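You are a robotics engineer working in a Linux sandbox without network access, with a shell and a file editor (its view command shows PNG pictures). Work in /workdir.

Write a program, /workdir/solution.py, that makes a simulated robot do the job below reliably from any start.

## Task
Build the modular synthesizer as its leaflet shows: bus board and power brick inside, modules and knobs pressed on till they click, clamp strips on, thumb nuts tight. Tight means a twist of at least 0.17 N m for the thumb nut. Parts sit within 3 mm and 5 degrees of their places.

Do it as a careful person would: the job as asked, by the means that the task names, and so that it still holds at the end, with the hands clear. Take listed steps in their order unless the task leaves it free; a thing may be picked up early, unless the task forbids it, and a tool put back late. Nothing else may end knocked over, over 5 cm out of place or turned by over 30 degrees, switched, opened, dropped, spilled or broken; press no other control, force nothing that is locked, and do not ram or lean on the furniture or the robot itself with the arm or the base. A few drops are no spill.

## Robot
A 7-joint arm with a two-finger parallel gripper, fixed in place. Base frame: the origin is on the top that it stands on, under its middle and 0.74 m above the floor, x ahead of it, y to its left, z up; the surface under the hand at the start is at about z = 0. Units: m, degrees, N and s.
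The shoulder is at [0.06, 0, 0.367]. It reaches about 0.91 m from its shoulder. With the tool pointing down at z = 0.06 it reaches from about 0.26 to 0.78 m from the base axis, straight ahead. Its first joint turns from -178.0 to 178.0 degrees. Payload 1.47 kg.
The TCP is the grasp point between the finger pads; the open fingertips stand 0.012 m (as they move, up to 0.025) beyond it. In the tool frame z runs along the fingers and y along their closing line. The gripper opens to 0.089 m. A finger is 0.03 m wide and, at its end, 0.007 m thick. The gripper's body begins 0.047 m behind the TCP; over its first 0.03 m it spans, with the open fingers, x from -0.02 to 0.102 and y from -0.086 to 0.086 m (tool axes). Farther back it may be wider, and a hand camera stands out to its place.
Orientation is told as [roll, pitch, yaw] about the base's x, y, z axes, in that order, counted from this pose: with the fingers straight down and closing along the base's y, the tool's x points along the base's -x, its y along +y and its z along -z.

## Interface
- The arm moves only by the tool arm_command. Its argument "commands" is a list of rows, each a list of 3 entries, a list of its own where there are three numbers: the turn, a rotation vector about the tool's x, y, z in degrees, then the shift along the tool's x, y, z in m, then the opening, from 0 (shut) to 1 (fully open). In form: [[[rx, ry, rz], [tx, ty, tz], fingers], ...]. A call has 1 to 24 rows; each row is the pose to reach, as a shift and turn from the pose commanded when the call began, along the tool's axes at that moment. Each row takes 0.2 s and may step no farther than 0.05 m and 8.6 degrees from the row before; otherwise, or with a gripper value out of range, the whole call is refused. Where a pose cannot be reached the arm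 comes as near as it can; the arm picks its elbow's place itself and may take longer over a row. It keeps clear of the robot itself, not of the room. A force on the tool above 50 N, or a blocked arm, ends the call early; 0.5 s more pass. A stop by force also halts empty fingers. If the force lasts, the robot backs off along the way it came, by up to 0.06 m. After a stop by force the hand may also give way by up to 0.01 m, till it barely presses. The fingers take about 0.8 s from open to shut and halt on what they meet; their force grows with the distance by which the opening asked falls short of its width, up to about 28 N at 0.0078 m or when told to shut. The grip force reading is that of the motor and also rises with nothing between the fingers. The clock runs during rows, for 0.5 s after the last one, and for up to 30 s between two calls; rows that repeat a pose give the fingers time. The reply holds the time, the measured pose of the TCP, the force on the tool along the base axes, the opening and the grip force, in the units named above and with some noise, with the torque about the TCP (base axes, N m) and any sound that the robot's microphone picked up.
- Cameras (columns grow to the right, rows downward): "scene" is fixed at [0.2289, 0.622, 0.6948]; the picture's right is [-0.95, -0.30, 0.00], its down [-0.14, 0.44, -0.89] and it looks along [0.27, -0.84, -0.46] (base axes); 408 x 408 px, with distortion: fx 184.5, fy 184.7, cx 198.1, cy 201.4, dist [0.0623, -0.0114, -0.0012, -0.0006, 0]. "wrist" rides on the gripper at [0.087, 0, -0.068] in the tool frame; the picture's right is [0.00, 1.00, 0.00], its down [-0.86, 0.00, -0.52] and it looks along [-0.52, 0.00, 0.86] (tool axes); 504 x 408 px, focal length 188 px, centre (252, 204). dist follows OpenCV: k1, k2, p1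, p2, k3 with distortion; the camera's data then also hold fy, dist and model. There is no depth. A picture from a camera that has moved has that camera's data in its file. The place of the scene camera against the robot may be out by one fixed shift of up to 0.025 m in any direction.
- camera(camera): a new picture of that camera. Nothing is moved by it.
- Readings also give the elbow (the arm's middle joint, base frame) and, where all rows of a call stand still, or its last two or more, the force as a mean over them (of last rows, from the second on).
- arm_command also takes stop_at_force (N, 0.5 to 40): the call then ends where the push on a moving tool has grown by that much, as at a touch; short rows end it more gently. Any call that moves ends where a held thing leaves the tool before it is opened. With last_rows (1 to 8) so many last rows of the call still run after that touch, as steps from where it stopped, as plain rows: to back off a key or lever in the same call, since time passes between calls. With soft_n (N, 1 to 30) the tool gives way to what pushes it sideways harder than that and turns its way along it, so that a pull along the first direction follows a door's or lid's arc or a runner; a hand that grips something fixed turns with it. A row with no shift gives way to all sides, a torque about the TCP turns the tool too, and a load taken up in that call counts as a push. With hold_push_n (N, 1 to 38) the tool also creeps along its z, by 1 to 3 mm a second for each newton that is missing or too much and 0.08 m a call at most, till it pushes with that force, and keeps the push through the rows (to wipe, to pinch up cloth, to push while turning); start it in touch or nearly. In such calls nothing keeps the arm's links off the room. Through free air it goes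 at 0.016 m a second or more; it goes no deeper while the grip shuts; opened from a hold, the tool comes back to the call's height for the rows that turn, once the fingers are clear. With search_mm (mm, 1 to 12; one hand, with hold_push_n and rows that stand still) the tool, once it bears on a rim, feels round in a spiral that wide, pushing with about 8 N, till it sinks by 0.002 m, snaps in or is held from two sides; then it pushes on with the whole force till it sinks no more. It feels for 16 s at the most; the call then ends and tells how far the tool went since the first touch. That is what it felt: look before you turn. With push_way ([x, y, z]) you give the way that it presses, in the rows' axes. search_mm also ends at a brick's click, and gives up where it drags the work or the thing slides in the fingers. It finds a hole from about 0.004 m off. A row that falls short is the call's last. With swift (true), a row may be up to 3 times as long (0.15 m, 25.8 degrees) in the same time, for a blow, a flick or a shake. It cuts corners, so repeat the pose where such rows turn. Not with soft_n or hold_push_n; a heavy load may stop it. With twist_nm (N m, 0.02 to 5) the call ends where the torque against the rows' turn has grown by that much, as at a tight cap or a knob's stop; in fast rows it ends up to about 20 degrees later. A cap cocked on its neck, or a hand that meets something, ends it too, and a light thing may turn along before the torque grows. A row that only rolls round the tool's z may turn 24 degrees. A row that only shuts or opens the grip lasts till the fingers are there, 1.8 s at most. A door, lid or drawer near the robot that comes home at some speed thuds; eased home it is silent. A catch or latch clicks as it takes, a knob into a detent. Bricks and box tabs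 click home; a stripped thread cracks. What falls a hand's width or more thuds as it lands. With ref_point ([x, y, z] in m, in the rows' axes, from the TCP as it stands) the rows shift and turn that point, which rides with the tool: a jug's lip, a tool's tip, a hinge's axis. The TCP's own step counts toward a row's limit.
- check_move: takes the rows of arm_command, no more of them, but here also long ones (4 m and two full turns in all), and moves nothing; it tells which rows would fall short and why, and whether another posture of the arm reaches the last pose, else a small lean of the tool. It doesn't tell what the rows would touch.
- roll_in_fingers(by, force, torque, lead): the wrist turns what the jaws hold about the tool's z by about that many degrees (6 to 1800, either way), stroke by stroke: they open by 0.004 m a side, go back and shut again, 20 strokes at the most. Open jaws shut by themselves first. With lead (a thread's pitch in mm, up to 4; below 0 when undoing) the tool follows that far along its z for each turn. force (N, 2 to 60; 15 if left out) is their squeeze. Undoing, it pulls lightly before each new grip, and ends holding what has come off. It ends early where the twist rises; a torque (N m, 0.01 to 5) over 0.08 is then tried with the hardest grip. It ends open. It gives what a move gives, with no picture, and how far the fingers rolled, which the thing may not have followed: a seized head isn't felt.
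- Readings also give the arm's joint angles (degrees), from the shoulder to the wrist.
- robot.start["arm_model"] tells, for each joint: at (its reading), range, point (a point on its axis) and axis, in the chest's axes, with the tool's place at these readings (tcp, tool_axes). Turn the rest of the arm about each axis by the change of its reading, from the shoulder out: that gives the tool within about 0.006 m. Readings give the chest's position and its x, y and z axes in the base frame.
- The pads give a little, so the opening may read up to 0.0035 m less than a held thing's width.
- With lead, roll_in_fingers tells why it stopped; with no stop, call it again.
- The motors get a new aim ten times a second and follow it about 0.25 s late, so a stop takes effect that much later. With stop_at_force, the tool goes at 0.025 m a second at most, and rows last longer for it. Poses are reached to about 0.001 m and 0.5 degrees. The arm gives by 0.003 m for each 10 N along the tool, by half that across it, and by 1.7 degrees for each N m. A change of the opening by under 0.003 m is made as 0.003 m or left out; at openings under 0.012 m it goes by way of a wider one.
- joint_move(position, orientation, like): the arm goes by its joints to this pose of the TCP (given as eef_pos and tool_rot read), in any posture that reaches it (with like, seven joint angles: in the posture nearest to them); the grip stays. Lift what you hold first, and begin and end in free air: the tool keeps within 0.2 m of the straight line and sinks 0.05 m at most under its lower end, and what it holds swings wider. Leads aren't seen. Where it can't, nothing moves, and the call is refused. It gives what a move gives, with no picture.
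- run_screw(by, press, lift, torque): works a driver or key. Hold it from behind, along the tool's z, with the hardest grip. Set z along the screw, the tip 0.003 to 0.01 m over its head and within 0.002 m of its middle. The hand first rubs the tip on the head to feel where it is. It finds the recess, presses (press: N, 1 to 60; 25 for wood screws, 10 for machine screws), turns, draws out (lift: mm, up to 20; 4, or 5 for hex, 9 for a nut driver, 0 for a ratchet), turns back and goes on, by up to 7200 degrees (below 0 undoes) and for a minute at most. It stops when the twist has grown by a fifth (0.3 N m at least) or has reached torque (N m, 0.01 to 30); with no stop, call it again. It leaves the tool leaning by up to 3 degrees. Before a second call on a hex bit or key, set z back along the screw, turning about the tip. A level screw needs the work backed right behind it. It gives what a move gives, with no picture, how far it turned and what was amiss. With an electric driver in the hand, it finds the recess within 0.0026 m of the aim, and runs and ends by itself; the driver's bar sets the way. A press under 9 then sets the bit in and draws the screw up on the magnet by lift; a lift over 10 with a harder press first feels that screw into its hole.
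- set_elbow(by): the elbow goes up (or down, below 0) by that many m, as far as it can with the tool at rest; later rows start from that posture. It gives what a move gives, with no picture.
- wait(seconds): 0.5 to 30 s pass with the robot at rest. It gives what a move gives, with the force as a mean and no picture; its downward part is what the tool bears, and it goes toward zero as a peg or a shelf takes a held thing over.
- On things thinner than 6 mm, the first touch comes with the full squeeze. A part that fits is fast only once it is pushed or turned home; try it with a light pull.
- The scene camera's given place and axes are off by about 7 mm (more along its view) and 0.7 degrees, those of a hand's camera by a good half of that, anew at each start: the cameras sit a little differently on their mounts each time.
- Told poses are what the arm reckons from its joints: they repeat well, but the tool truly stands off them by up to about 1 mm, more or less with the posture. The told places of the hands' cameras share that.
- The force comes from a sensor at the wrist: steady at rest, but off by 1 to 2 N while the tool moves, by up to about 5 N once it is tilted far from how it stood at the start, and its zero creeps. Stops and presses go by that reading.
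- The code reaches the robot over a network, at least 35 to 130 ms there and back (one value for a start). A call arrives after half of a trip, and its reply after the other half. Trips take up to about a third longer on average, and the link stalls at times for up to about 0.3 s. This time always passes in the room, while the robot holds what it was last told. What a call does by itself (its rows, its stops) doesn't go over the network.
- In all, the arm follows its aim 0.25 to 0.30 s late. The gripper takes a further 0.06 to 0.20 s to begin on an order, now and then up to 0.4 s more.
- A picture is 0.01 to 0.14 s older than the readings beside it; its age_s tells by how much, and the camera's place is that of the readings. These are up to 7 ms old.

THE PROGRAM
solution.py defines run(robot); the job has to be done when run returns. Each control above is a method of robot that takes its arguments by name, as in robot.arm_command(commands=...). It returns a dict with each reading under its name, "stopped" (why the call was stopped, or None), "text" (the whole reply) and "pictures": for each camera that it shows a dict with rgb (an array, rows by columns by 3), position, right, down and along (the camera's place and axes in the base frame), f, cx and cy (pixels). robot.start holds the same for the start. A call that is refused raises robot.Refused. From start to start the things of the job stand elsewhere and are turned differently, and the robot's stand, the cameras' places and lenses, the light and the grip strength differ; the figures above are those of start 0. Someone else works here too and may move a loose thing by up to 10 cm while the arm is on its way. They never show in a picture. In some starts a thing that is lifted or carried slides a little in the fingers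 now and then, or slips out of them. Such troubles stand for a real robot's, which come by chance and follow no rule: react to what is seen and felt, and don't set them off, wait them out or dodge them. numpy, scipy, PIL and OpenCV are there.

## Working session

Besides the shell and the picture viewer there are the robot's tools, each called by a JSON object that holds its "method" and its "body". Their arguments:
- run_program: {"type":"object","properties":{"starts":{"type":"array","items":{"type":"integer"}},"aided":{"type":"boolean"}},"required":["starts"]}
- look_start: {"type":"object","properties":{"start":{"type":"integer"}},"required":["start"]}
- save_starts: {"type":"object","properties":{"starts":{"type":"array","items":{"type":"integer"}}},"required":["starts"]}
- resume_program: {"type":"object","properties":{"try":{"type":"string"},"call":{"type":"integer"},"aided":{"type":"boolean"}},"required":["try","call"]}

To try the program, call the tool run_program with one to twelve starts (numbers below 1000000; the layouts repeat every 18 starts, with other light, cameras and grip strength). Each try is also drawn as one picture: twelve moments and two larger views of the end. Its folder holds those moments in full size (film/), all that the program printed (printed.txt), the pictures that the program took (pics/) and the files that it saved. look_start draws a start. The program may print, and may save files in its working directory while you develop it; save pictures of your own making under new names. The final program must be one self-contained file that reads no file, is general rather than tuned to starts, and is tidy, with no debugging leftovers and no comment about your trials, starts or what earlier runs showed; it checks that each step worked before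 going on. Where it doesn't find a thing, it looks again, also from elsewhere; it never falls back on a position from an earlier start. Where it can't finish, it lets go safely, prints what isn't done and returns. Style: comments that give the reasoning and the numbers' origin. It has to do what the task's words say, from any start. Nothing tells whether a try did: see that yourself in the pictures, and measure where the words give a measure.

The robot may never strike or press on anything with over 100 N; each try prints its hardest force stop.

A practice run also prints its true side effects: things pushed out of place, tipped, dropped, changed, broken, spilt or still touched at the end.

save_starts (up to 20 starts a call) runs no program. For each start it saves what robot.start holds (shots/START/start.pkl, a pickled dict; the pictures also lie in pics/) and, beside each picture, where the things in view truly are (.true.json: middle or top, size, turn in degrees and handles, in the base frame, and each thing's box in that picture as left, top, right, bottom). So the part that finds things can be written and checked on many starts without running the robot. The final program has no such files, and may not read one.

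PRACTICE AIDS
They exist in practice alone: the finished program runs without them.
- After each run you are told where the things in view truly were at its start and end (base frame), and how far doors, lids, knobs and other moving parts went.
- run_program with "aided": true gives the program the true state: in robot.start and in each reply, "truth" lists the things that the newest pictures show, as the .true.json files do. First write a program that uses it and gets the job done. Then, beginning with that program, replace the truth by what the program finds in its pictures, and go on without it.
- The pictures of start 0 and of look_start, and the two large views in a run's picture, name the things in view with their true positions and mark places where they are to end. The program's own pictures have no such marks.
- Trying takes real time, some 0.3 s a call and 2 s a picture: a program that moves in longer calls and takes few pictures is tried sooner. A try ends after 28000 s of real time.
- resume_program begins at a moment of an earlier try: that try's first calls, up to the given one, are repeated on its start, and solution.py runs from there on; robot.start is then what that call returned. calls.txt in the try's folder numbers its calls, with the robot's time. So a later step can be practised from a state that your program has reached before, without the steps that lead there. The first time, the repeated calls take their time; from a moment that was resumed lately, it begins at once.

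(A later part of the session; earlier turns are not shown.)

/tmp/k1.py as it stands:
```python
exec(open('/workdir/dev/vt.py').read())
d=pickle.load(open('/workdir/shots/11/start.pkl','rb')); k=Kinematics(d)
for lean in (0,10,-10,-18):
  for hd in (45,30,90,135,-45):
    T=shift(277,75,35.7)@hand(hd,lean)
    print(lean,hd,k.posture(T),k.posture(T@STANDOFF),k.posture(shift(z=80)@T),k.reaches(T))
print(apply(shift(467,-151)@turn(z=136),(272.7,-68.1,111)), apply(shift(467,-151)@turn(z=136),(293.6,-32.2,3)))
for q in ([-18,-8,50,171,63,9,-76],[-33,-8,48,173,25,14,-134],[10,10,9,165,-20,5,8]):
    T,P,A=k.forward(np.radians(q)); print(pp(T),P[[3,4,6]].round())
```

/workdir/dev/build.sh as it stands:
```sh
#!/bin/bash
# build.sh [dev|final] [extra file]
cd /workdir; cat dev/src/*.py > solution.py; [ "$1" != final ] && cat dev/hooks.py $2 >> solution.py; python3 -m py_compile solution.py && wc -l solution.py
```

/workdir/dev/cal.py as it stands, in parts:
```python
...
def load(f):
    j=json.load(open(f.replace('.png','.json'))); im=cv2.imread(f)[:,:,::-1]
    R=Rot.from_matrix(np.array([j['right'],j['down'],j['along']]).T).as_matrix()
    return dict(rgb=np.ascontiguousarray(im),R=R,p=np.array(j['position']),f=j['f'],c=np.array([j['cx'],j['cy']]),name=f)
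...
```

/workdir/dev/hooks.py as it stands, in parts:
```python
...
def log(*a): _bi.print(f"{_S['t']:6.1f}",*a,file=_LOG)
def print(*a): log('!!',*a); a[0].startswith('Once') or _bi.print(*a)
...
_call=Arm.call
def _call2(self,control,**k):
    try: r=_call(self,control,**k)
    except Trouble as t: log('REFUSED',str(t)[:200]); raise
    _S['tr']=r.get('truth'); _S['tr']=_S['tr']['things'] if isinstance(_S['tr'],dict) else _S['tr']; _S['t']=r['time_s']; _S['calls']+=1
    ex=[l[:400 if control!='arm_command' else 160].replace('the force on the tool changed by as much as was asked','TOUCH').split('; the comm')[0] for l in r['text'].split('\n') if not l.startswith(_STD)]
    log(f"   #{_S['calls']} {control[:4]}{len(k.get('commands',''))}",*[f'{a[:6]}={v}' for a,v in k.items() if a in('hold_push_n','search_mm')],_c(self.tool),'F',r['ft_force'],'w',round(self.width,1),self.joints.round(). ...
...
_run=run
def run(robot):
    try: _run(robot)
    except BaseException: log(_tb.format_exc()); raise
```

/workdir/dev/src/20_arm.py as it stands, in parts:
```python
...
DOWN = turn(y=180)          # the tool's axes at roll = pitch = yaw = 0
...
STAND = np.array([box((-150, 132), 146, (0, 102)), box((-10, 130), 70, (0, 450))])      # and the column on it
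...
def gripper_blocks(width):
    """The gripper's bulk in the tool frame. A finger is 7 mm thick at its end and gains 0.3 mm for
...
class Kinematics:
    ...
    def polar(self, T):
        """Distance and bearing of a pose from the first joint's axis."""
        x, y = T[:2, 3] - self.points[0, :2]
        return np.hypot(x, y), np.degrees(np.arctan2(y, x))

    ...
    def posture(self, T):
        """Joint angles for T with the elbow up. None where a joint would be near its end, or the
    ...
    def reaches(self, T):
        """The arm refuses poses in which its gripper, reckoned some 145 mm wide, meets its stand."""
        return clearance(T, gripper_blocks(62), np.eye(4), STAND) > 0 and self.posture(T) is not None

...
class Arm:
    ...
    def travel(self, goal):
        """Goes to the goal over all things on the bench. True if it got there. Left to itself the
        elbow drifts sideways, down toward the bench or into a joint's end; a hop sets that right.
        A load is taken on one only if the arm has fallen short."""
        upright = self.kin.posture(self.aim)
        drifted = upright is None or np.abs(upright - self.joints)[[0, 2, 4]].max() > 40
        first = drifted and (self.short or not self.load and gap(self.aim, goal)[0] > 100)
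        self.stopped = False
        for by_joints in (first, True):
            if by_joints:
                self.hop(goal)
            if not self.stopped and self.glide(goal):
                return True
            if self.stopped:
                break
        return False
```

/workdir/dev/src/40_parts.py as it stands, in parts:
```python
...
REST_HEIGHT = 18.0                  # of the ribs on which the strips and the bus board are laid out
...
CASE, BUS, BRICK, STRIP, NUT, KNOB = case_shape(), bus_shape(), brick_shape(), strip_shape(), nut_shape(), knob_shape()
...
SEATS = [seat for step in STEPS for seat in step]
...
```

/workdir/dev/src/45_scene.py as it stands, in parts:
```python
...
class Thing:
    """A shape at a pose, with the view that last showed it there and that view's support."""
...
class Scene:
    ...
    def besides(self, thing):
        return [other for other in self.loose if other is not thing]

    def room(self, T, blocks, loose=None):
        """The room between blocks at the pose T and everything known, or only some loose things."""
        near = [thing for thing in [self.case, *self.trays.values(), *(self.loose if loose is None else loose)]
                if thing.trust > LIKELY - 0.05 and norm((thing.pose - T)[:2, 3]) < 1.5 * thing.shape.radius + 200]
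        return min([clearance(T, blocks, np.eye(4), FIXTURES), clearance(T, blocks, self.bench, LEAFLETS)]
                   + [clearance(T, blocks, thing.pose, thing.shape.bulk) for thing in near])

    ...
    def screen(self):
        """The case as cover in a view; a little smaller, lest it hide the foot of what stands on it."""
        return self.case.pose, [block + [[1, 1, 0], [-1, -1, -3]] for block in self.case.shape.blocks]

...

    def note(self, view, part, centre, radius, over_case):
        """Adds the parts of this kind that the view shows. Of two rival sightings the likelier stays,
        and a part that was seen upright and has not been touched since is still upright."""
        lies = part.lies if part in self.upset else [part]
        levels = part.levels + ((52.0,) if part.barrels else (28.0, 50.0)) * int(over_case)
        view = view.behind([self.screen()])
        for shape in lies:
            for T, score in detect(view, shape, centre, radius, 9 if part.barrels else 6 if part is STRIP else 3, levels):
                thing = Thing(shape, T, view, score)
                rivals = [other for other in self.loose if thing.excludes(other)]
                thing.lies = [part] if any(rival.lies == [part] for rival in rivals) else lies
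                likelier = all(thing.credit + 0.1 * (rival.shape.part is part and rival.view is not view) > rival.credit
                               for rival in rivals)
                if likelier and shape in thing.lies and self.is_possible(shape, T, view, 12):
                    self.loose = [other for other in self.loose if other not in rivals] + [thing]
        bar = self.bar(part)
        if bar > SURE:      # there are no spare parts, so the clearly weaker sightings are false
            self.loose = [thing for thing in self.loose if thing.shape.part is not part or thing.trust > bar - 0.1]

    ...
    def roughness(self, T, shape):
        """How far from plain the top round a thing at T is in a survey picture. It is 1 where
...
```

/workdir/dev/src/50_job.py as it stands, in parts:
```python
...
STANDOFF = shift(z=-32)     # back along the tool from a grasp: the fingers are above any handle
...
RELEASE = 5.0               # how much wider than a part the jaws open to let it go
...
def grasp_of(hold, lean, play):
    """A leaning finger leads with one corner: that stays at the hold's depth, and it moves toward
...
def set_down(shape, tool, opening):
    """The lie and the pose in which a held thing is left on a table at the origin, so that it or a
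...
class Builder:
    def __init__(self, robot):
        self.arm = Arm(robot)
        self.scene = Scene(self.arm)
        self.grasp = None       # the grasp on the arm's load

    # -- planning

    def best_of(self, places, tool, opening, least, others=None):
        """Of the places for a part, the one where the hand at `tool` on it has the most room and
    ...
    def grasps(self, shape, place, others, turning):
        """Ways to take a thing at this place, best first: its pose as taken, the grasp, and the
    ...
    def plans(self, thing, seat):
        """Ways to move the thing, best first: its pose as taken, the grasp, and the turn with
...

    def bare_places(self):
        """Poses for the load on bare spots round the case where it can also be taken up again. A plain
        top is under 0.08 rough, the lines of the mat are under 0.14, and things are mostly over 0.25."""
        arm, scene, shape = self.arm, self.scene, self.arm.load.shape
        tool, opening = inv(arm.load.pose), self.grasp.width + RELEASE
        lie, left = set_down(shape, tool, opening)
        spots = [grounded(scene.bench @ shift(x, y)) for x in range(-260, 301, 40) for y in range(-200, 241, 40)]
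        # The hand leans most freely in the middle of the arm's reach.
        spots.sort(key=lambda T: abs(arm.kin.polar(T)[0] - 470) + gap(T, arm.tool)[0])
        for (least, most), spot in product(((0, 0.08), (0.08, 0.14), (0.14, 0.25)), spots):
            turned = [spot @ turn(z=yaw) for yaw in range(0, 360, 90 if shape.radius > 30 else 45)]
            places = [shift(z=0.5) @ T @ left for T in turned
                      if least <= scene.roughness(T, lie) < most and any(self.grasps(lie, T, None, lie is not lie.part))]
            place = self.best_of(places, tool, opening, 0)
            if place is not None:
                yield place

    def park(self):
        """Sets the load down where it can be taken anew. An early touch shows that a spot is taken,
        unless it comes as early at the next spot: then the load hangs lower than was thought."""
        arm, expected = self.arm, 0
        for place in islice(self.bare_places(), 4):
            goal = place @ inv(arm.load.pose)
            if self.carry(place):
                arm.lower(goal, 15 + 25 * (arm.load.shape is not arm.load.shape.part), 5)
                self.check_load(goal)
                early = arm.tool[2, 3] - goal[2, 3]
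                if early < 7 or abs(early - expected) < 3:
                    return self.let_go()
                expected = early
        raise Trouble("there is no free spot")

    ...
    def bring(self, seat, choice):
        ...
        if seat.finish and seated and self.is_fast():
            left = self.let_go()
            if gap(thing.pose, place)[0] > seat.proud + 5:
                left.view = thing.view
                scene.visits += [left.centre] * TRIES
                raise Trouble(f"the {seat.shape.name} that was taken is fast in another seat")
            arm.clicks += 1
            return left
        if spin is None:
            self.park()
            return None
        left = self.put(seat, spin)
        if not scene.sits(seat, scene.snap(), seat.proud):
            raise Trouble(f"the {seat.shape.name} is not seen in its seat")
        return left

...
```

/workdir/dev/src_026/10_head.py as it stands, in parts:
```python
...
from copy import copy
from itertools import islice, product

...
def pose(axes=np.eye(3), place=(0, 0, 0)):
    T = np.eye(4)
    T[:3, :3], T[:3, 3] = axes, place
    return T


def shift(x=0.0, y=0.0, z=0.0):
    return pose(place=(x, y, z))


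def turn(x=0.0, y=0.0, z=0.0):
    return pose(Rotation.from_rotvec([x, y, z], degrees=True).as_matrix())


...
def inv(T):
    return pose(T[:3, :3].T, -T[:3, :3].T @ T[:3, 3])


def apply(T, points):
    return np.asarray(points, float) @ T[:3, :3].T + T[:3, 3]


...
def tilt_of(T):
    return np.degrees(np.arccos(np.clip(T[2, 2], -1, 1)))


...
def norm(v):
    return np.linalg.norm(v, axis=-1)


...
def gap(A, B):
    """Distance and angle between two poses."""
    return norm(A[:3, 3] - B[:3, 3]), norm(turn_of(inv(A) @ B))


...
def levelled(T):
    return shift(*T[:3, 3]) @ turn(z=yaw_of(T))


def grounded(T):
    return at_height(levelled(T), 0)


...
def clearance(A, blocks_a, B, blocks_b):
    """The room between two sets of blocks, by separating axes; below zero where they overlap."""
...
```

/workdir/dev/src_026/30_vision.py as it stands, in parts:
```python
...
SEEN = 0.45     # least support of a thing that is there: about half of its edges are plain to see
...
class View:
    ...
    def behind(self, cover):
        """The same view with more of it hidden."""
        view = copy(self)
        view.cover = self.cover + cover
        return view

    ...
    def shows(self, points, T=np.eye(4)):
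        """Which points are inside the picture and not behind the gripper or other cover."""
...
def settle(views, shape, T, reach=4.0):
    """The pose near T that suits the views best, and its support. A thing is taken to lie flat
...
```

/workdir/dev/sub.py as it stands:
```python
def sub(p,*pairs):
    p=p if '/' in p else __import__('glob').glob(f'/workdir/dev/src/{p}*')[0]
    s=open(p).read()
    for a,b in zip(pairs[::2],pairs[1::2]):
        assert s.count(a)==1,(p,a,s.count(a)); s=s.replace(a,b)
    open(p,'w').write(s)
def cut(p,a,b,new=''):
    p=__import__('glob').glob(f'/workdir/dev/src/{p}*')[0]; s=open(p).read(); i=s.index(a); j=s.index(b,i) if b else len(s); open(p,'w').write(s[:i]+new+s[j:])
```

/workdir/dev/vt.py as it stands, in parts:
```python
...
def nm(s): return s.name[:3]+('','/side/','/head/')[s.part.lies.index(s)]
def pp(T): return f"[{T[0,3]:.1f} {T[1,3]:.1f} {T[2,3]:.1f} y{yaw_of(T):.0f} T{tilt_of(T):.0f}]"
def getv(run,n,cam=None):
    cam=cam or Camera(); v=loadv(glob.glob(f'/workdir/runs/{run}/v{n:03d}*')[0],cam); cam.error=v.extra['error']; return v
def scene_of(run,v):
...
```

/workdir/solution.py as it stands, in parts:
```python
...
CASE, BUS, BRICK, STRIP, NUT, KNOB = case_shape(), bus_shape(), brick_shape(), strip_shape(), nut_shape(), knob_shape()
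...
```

```bash
cd /workdir; cat > /tmp/a2.py <<'E'
exec(open('/workdir/dev/vt.py').read())
run='032_start112'
v=getv(run,63); B,sc=scene_of(run,v); k=B.arm.kin
print(np.degrees(k.limits).round().tolist())
names={s.shape.name:s.shape for s in SEATS}
sc.loose=[Thing(names[n],T,v,.9) for n,T in v.extra['loose']]
t=min(sc.loose,key=lambda t:norm(t.pose[:2,3]-[195,8]))
seat=[s for s in SEATS if s.shape is NUT][0]
for o,g,sp in islice(B.plans(t,seat),10):
    T=o@g.tool; print(pp(T@DOWN),g.poor,sp is not None,k.posture(T).round(),k.posture(T@STANDOFF).round(), round(sc.room(T,gripper_blocks(g.opening),sc.besides(t)),1), round(clearance(T, gripper_blocks(62), np.eye(4), STAND),1))
for lean in (18,25,32,39):
  g=grasp_of(NUT.holds[0],lean,10)
  print(lean,[(a,None if (q:=k.posture(levelled(t.pose)@turn(z=a)@g.tool)) is None else int(q[3]), k.reaches(levelled(t.pose)@turn(z=a)@g.tool)*1) for a in range(0,360,15) if k.posture(levelled(t.pose)@turn(z=a)@g.tool) is not None])
E
python3 /tmp/a2.py; grep -h 'was blocked' runs/0[12]*/log.txt | sed 's/  */ /g' | cut -c1-200 | head -20
```

```text
[[-175.0, 175.0], [-116.0, 118.0], [-175.0, 175.0], [-3.0, 181.0], [-175.0, 175.0], [-95.0, 178.0], [-175.0, 175.0]]
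[196.7 6.7 34.1 y120 T25] 0 True [ -5.  14.  -0. 171.  65.  22. -12.] [-13.   3.  -1. 174.  42.  27.   4.] 1.2 0.9
[197.4 14.4 34.2 y-120 T32] 0 True [ 20.  17.   1. 167. -44.  29.   6.] [ 26.   9.   1. 167. -31.  35.  -3.] 0.6 3.6
[198.1 15.7 34.0 y-120 T39] 0 True [ 26.  22.   1. 162. -36.  36.   4.] [ 30.  15.   1. 161. -27.  42.  -2.] 1.0 6.4
[203.1 1.7 34.1 y135 T25] 30 False [ -6.  15.   0. 170.  46.  22.  -7.] [-11.   5.  -1. 171.  29.  29.   5.] 1.6 17.8
[194.1 8.7 34.0 y-120 T39] 30 False [ 24.  21.   1. 163. -38.  36.   5.] [ 29.  15.   1. 162. -29.  42.  -2.] 1.6 2.4
[203.1 1.7 34.1 y135 T25] 30 False [ -6.  15.   0. 170.  46.  22.  -7.] [-11.   5.  -1. 171.  29.  29.   5.] 1.4 17.8
[191.8 7.0 34.1 y-135 T25] 30 False [  8.  14.  -0. 171. -45.  21.   9.] [ 15.   4.   1. 173. -26.  28.  -4.] 1.4 6.4
[206.1 3.4 34.2 y150 T32] 30 False [ -8.  18.  -0. 164.  24.  30.  -2.] [-11.  11.  -0. 163.  17.  37.   3.] 0.5 33.8
[192.8 7.9 34.2 y-135 T32] 30 False [ 15.  17.   0. 167. -33.  29.   4.] [ 19.  10.   1. 166. -23.  36.  -3.] 1.4 11.2
[193.8 9.0 34.0 y-135 T39] 30 False [ 19.  22.   1. 161. -27.  37.   2.] [ 23.  16.   1. 160. -20.  43.  -2.] 1.4 15.1
18 []
25 []
32 []
39 []
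1268.9 #350 arm_2 [245.1 -33.3 92.8 y-88.5 T10.0] F [0.4, -0.3, 0.5] w 30.0 [ 82 -6 -70 179 -2 -6 -32] stops so far: 1 | stopped in row 1: the arm was blocked (arm near the robot's body)
1254.7 #342 arm_18 [272.7 -68.1 111.1 y-90.6 T10.1] F [1.4, 2.2, 0.1] w 30.1 [-18 -8 50 171 63 9 -76] stops so far: 1 | stopped in row 17: the arm was blocked (arm near the robot's body)
1256.6 #343 arm_10 [278.3 -58.4 114.0 y-78.0 T5.6] F [0.6, 1.1, 0.0] w 30.1 [-21 -12 50 172 48 16 -76] stops so far: 2 | stopped in row 7: the arm was blocked (arm near the robot's body)
1281.4 #346 arm_18 [287.1 -64.5 111.1 y-89.5 T10.4] F [0.5, 1.2, 1.1] w 30.0 [-17 -7 48 171 64 9 -76] stops so far: 1 | stopped in row 17: the arm was blocked (arm near the robot's body)
1735.4 #531 join0 [176.5 167.3 218.3 y-102.6 T24.4] F [2.0, -1.5, -0.7] w 28.8 [-78 -36 -3 167 -12 72 -59] the forearm leant on something, up to 54 N | hardest press of base, trunk or arm so far: 44 N
```

```bash
cd /workdir; grep -l set_elbow dev/src_0*/* dev/*.py; cat dev/k1.py; grep -h 'set_' runs/0*/log.txt | head -5 | cut -c1-250
```

```text
exec(open('/workdir/dev/vt.py').read())
import re
d=pickle.load(open('/workdir/shots/0/start.pkl','rb')); kin=Kinematics(d); Q={}
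for f in glob.glob('/workdir/runs/02[4-7]*/log.txt')+glob.glob('/workdir/runs/01[5-9]*/log.txt'):
    for l in open(f,errors='ignore'):
        m=re.search(r' w \S+ \[([^\]]*)\](.*)',l)
        if m: Q[tuple(int(x) for x in m.group(1).split())]=(f[14:26],'leant' in m.group(2) or 'blocked' in m.group(2))
R=[]
for q,(f,bad) in Q.items():
    T,P,A=kin.forward(np.radians(q)); R.append((np.hypot(*(P[5,:2]-(60,0))),np.hypot(*P[5,:2]),P[5,2],np.hypot(*(P[6,:2]-(60,0))),P[6,2],kin.polar(T)[0],np.hypot(*P[3,:2]),bad,q,f))
print(len(R))
def show(r): print(np.round(r[:7]),*r[7:])
print('wrist r_sh, r_chest, z | j7 r, z | tcp r | elbow r')
for r in R:
    if r[7]: show(r)
for k in (0,1,3,5):
    print('least of',k)
    for r in sorted(R,key=lambda r:r[k])[:7]: show(r)
```

```bash
cd /workdir; cp -r dev/src dev/src_032; cat dev/sub.py; cat > /tmp/e.py <<'E'
exec(open('/workdir/dev/sub.py').read())
sub('45','''    def note(self, view, part, centre, radius, over_case):
        """Adds the parts of this kind that the view shows. Of two rival sightings the likelier stays,
        and a part that was seen upright and has not been touched since is still upright."""
        lies = part.lies if part in self.upset else [part]
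        levels = part.levels + ((52.0,) if part.barrels else (28.0, 50.0)) * int(over_case)
        view = view.behind([self.screen()])
''','''    def forget_moved(self, view, centre, radius):
        """Drops the things round the centre that this view shows to be gone. Gives their kinds."""
        gone = [thing for thing in self.loose
                if thing.view and thing.view.image is not view.image and norm((thing.centre - centre)[:2]) < radius
                and view.shows(thing.shape.samples[:, 0], thing.pose).all()
                and settle([view], thing.shape, thing.pose)[1] < SEEN < thing.trust - 0.2]
        self.loose = [thing for thing in self.loose if thing not in gone]
        return {thing.shape.part for thing in gone}

    def note(self, view, part, centre, radius, over_case):
        """Adds the parts of this kind that the view shows. Of two rival sightings the likelier stays,
        and a part that was seen upright and has not been touched since is still upright."""
        lies = part.lies if part in self.upset else [part]
        levels = part.levels + ((52.0,) if part.barrels else (28.0, 50.0)) * int(over_case)
        view = view.behind([self.screen()])
        if part in self.upset:      # a falling part may have knocked another aside and lie in its place
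            for other in self.forget_moved(view, centre, radius) - {part}:
                self.upset.add(other)
                self.note(view, other, centre, radius, over_case)
''')
sub('20','''        elbow drifts sideways, down toward the bench or into a joint's end; a hop sets that right.
        A load is taken on one only if the arm has fallen short."""
        upright = self.kin.posture(self.aim)
        drifted = upright is None or np.abs(upright - self.joints)[[0, 2, 4]].max() > 40
        first = drifted and (self.short or not self.load and gap(self.aim, goal)[0] > 100)
''','''        elbow drifts sideways, down toward the bench or into a joint's end, and close to the column
        the forearm then meets it. A hop sets that right; a load goes on one only if the arm fell short."""
        upright = self.kin.posture(self.aim)
        drifted = upright is None or np.abs(upright - self.joints)[[0, 2, 4]].max() > 40
        cramped = self.kin.polar(goal)[0] < 170
        far = gap(self.aim, goal)[0] > (30 if cramped else 100)
        first = drifted and self.short or (drifted or cramped) and far and not self.load
''')
sub('50','''        self.grasp = None       # the grasp on the arm's load
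''','''        self.grasp = None       # the grasp on the arm's load
        self.vacated = []       # the parts that were taken up with a good hold, as they lay
''')
cut('50','    def bare_places(self):','    def park(self):','''    def bare_places(self):
        """Poses for the load on bare spots round the case where it can also be taken up again. A plain
        top is under 0.08 rough, the lines of the mat are under 0.14, and things are mostly over 0.25.
        Where the load or its like was taken from is nearly as good as a plain top."""
        arm, scene, shape = self.arm, self.scene, self.arm.load.shape
        tool, opening = inv(arm.load.pose), self.grasp.width + RELEASE
        lie, left = set_down(shape, tool, opening)
        turns = [turn(z=yaw) for yaw in range(0, 360, 90 if shape.radius > 30 else 45)]
        spots = [grounded(scene.bench @ shift(x, y)) for x in range(-260, 301, 40) for y in range(-200, 241, 40)]
        # The hand leans most freely in the middle of the arm's reach.
        spots.sort(key=lambda T: abs(arm.kin.polar(T)[0] - 470) + gap(T, arm.tool)[0])

        def plain(least, most):
            return ([spot @ way for way in turns if least <= scene.roughness(spot @ way, lie) < most] for spot in spots)

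        former = ([T @ way for way in turns[::2] if shape.radius < 30 or abs(way[0, 0]) > 0.5]
                  for part, T in reversed(self.vacated)
                  if part is shape.part and scene.room(shift(z=3) @ T, part.bulk) > 0)
        for group in chain(plain(0, 0.08), former, plain(0.08, 0.14), plain(0.14, 0.25)):
            places = [shift(z=0.5) @ T @ left for T in group if any(self.grasps(lie, T, None, lie is not lie.part))]
            place = self.best_of(places, tool, opening, 0)
            if place is not None:
                yield place

''')
sub('50','''        former = ([T @ way for way in turns[::2] if shape.radius < 30 or abs(way[0, 0]) > 0.5]
                  for part, T in reversed(self.vacated)
''','''        former = ([T @ way for way in turns[::len(turns) // 2 if shape.radius > 30 else 1]] for part, T in self.vacated
''')
sub('50','turns[::len(turns) // 2 if shape.radius > 30 else 1]','turns[::2]')
sub('50','''        if spin is None:
            self.park()
            return None
''','''        if spin is None:
            self.park()
            return None
        if tilt_of(thing.pose) < 1 and thing.pose[2, 3] < REST_HEIGHT + 3:
            self.vacated.append((thing.shape, levelled(thing.pose)))
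''')
sub('10','from itertools import islice, product','from itertools import chain, islice, product')
E
python3 /tmp/e.py; grep -n -A6 'former = ' dev/src/50_job.py; cat dev/mkres.py
```

```text
def sub(p,*pairs):
    p=p if '/' in p else __import__('glob').glob(f'/workdir/dev/src/{p}*')[0]
    s=open(p).read()
    for a,b in zip(pairs[::2],pairs[1::2]):
        assert s.count(a)==1,(p,a,s.count(a)); s=s.replace(a,b)
    open(p,'w').write(s)
def cut(p,a,b,new=''):
    p=__import__('glob').glob(f'/workdir/dev/src/{p}*')[0]; s=open(p).read(); i=s.index(a); j=s.index(b,i) if b else len(s); open(p,'w').write(s[:i]+new+s[j:])
263:        former = ([T @ way for way in turns[::2]] for part, T in self.vacated
264-                  if part is shape.part and scene.room(shift(z=3) @ T, part.bulk) > 0)
265-        for group in chain(plain(0, 0.08), former, plain(0.08, 0.14), plain(0.14, 0.25)):
266-            places = [shift(z=0.5) @ T @ left for T in group if any(self.grasps(lie, T, None, lie is not lie.part))]
267-            place = self.best_of(places, tool, opening, 0)
268-            if place is not None:
269-                yield place
# mkres.py run n [count] : harness that resumes after view n of that run and installs the next seat(s)
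exec(open('/workdir/dev/vt.py').read())
run,n=sys.argv[1].replace('_','_start'),int(sys.argv[2]); count=int(sys.argv[3]) if len(sys.argv)>3 else 1
v=getv(run,n); x=v.extra
import re
call=[re.search(r'#(\d+) ',l).group(1) for l in open(f'/workdir/runs/{run}/log.txt') if f' v{n} ' in l][0]; print(run,'call',call)
open('/tmp/res.py','w').write(f'''
def run(robot):
    B=Builder(robot); sc=B.scene; by={{s.shape.name:s.shape for s in SEATS}}
    sc.camera.error=np.array({x['error'].tolist()}); sc.bench=np.array({x['case'].tolist()}); sc.case=Thing(CASE,sc.bench); sc.set_built([SEATS[k] for k in {x['built']}])
    B.arm.opening=B.arm.width if B.arm.width>1 else 0; sc.snap(); todo=[s for s in SEATS if s not in sc.built]; sc.upset.add(todo[0].shape)
    try:
        sc.survey(list(dict.fromkeys(s.shape for s in todo)),NEAR_BY)
        for n,T in {[(n,T.tolist()) for n,T in x['loose']]}:
            if by[n] is todo[0].shape and not any(t.shape.part is by[n] for t in sc.loose): sc.lose(Thing(by[n],np.array(T)))
        for seat in todo[:{count}]: B.install(seat)
    except BaseException: log(_tb.format_exc())
    B.retire()
''')
```

```bash
cd /workdir; cat > /tmp/e.py <<'E'
exec(open('/workdir/dev/sub.py').read())
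sub('/workdir/dev/hooks.py',"def _call2(self,control,**k):\n","class _Cap(BaseException): pass\ndef _call2(self,control,**k):\n    if _S['t']>2300: raise _Cap\n",
"    try: _run(robot)\n","    try: _run(robot)\n    except _Cap: print('TIME CAP')\n")
E
python3 /tmp/e.py; cat > /tmp/a3.py <<'E'
exec(open('/workdir/dev/vt.py').read())
run='032_start112'
names={s.shape.name:s.shape for s in SEATS}
v0=getv(run,76)
for n in (77,86):
    v=getv(run,n); B,sc=scene_of(run,v)
    sc.loose=[Thing(names[m],T,v0,.9) for m,T in v.extra['loose'] if m=='knob']
    sc.upset.add(NUT); t0=time.time()
    sc.note(v,NUT,apply(sc.bench,(208,25,10)),160,True)
    print(n,round(time.time()-t0,1),*[f"{nm(t.shape)}{t.score:.2f}{pp(inv(sc.bench)@t.pose)}{'*'*(t.view is not v0)}" for t in sc.loose],sep='\n  ')
# parking of the strip in 032_111
import re
run='032_start111'
L=[l for l in open(f'/workdir/runs/{run}/log.txt') if ' take ' in l or 'no free' in l or ' take\n' in l]
k=[i for i,l in enumerate(L) if 'no free' in l][0]; print(*L[k-5:k+1])
E
python3 /tmp/a3.py
```

```text
77
  13.6
  kno0.90[359.7 -84.2 2.2 y-90 T0]
  kno0.97[259.1 -29.5 2.0 y-90 T0]*
  kno0.97[222.7 -57.6 2.0 y-90 T0]*
  kno0.97[259.5 -85.3 1.6 y-90 T0]*
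  kno0.96[309.9 -29.3 1.9 y-90 T0]*
  kno0.95[310.2 -85.0 1.5 y-90 T0]*
  kno0.94[208.9 -85.4 1.6 y-90 T0]*
  thu0.89[309.3 26.4 2.4 y-90 T0]*
  thu0.84[199.0 -27.6 1.3 y-90 T0]*
86
  13.5
  kno0.90[358.5 -84.0 3.7 y-90 T0]
  kno0.90[257.6 -84.6 3.8 y-90 T0]
  kno0.94[306.9 -28.4 3.5 y-90 T0]*
  kno0.87[256.5 -28.7 3.5 y-90 T0]*
  kno0.82[307.3 -83.8 4.1 y-90 T0]*
  kno0.82[206.3 -84.6 3.0 y-90 T0]*
  kno0.80[220.3 -56.9 3.2 y-90 T0]*
  thu/head/0.84[196.4 -25.7 2.2 y-90 T0]*
 363.9    #168 v47 take
  401.4 take cla tool on part [20.3 -0.0 27.0 y-0.0] open 26 tool [614.5 -65.7 45.4 y-48.4]
  405.3    #187 v52 take
  422.1 take cla tool on part [128.0 -0.0 27.0 y-0.0] open 26 tool [424.3 12.6 27.0 y135.1]
  430.0    #200 v56 take
  434.7 !! Once more: there is no free spot.
```

```bash
cd /workdir; cat > /tmp/a3.py <<'E'
exec(open('/workdir/dev/vt.py').read())
run='032_start111'
names={s.shape.name:s.shape for s in SEATS}
v=getv(run,56); B,sc=scene_of(run,v); v0=getv(run,52)
sc.loose=[Thing(names[m],T,v0,.9) for m,T in v.extra['loose']]
t=min([t for t in sc.loose if t.shape is STRIP],key=lambda t:norm(t.pose[:2,3]-v.extra['tool'][:2,3])); sc.loose.remove(t)
T0=min([T for m,T in v0.extra['loose'] if m=='clamp strip'],key=lambda T:norm(T[:2,3]-v0.extra['tool'][:2,3]))
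B.vacated=[(STRIP,levelled(T0))]; print(pp(T0),pp(t.pose))
B.grasp=grasp_of([h for h in STRIP.holds if h.poor==128][0],0,10); B.arm.load=Thing(STRIP,inv(B.grasp.tool)); B.arm.tool=B.arm.aim=v.extra['tool']
t0=time.time()
for P in islice(B.bare_places(),3): print(pp(P),round(time.time()-t0,1))
E
python3 /tmp/a3.py; dev/build.sh dev; python3 -c "import ast;ast.parse(open('solution.py').read())"; rm -f log.txt
```

```text
[601.0 -50.5 18.4 y-48 T0] [514.9 -77.9 -0.0 y135 T0]
[601.0 -50.5 18.9 y-48 T0] 1.0
1904 solution.py
```

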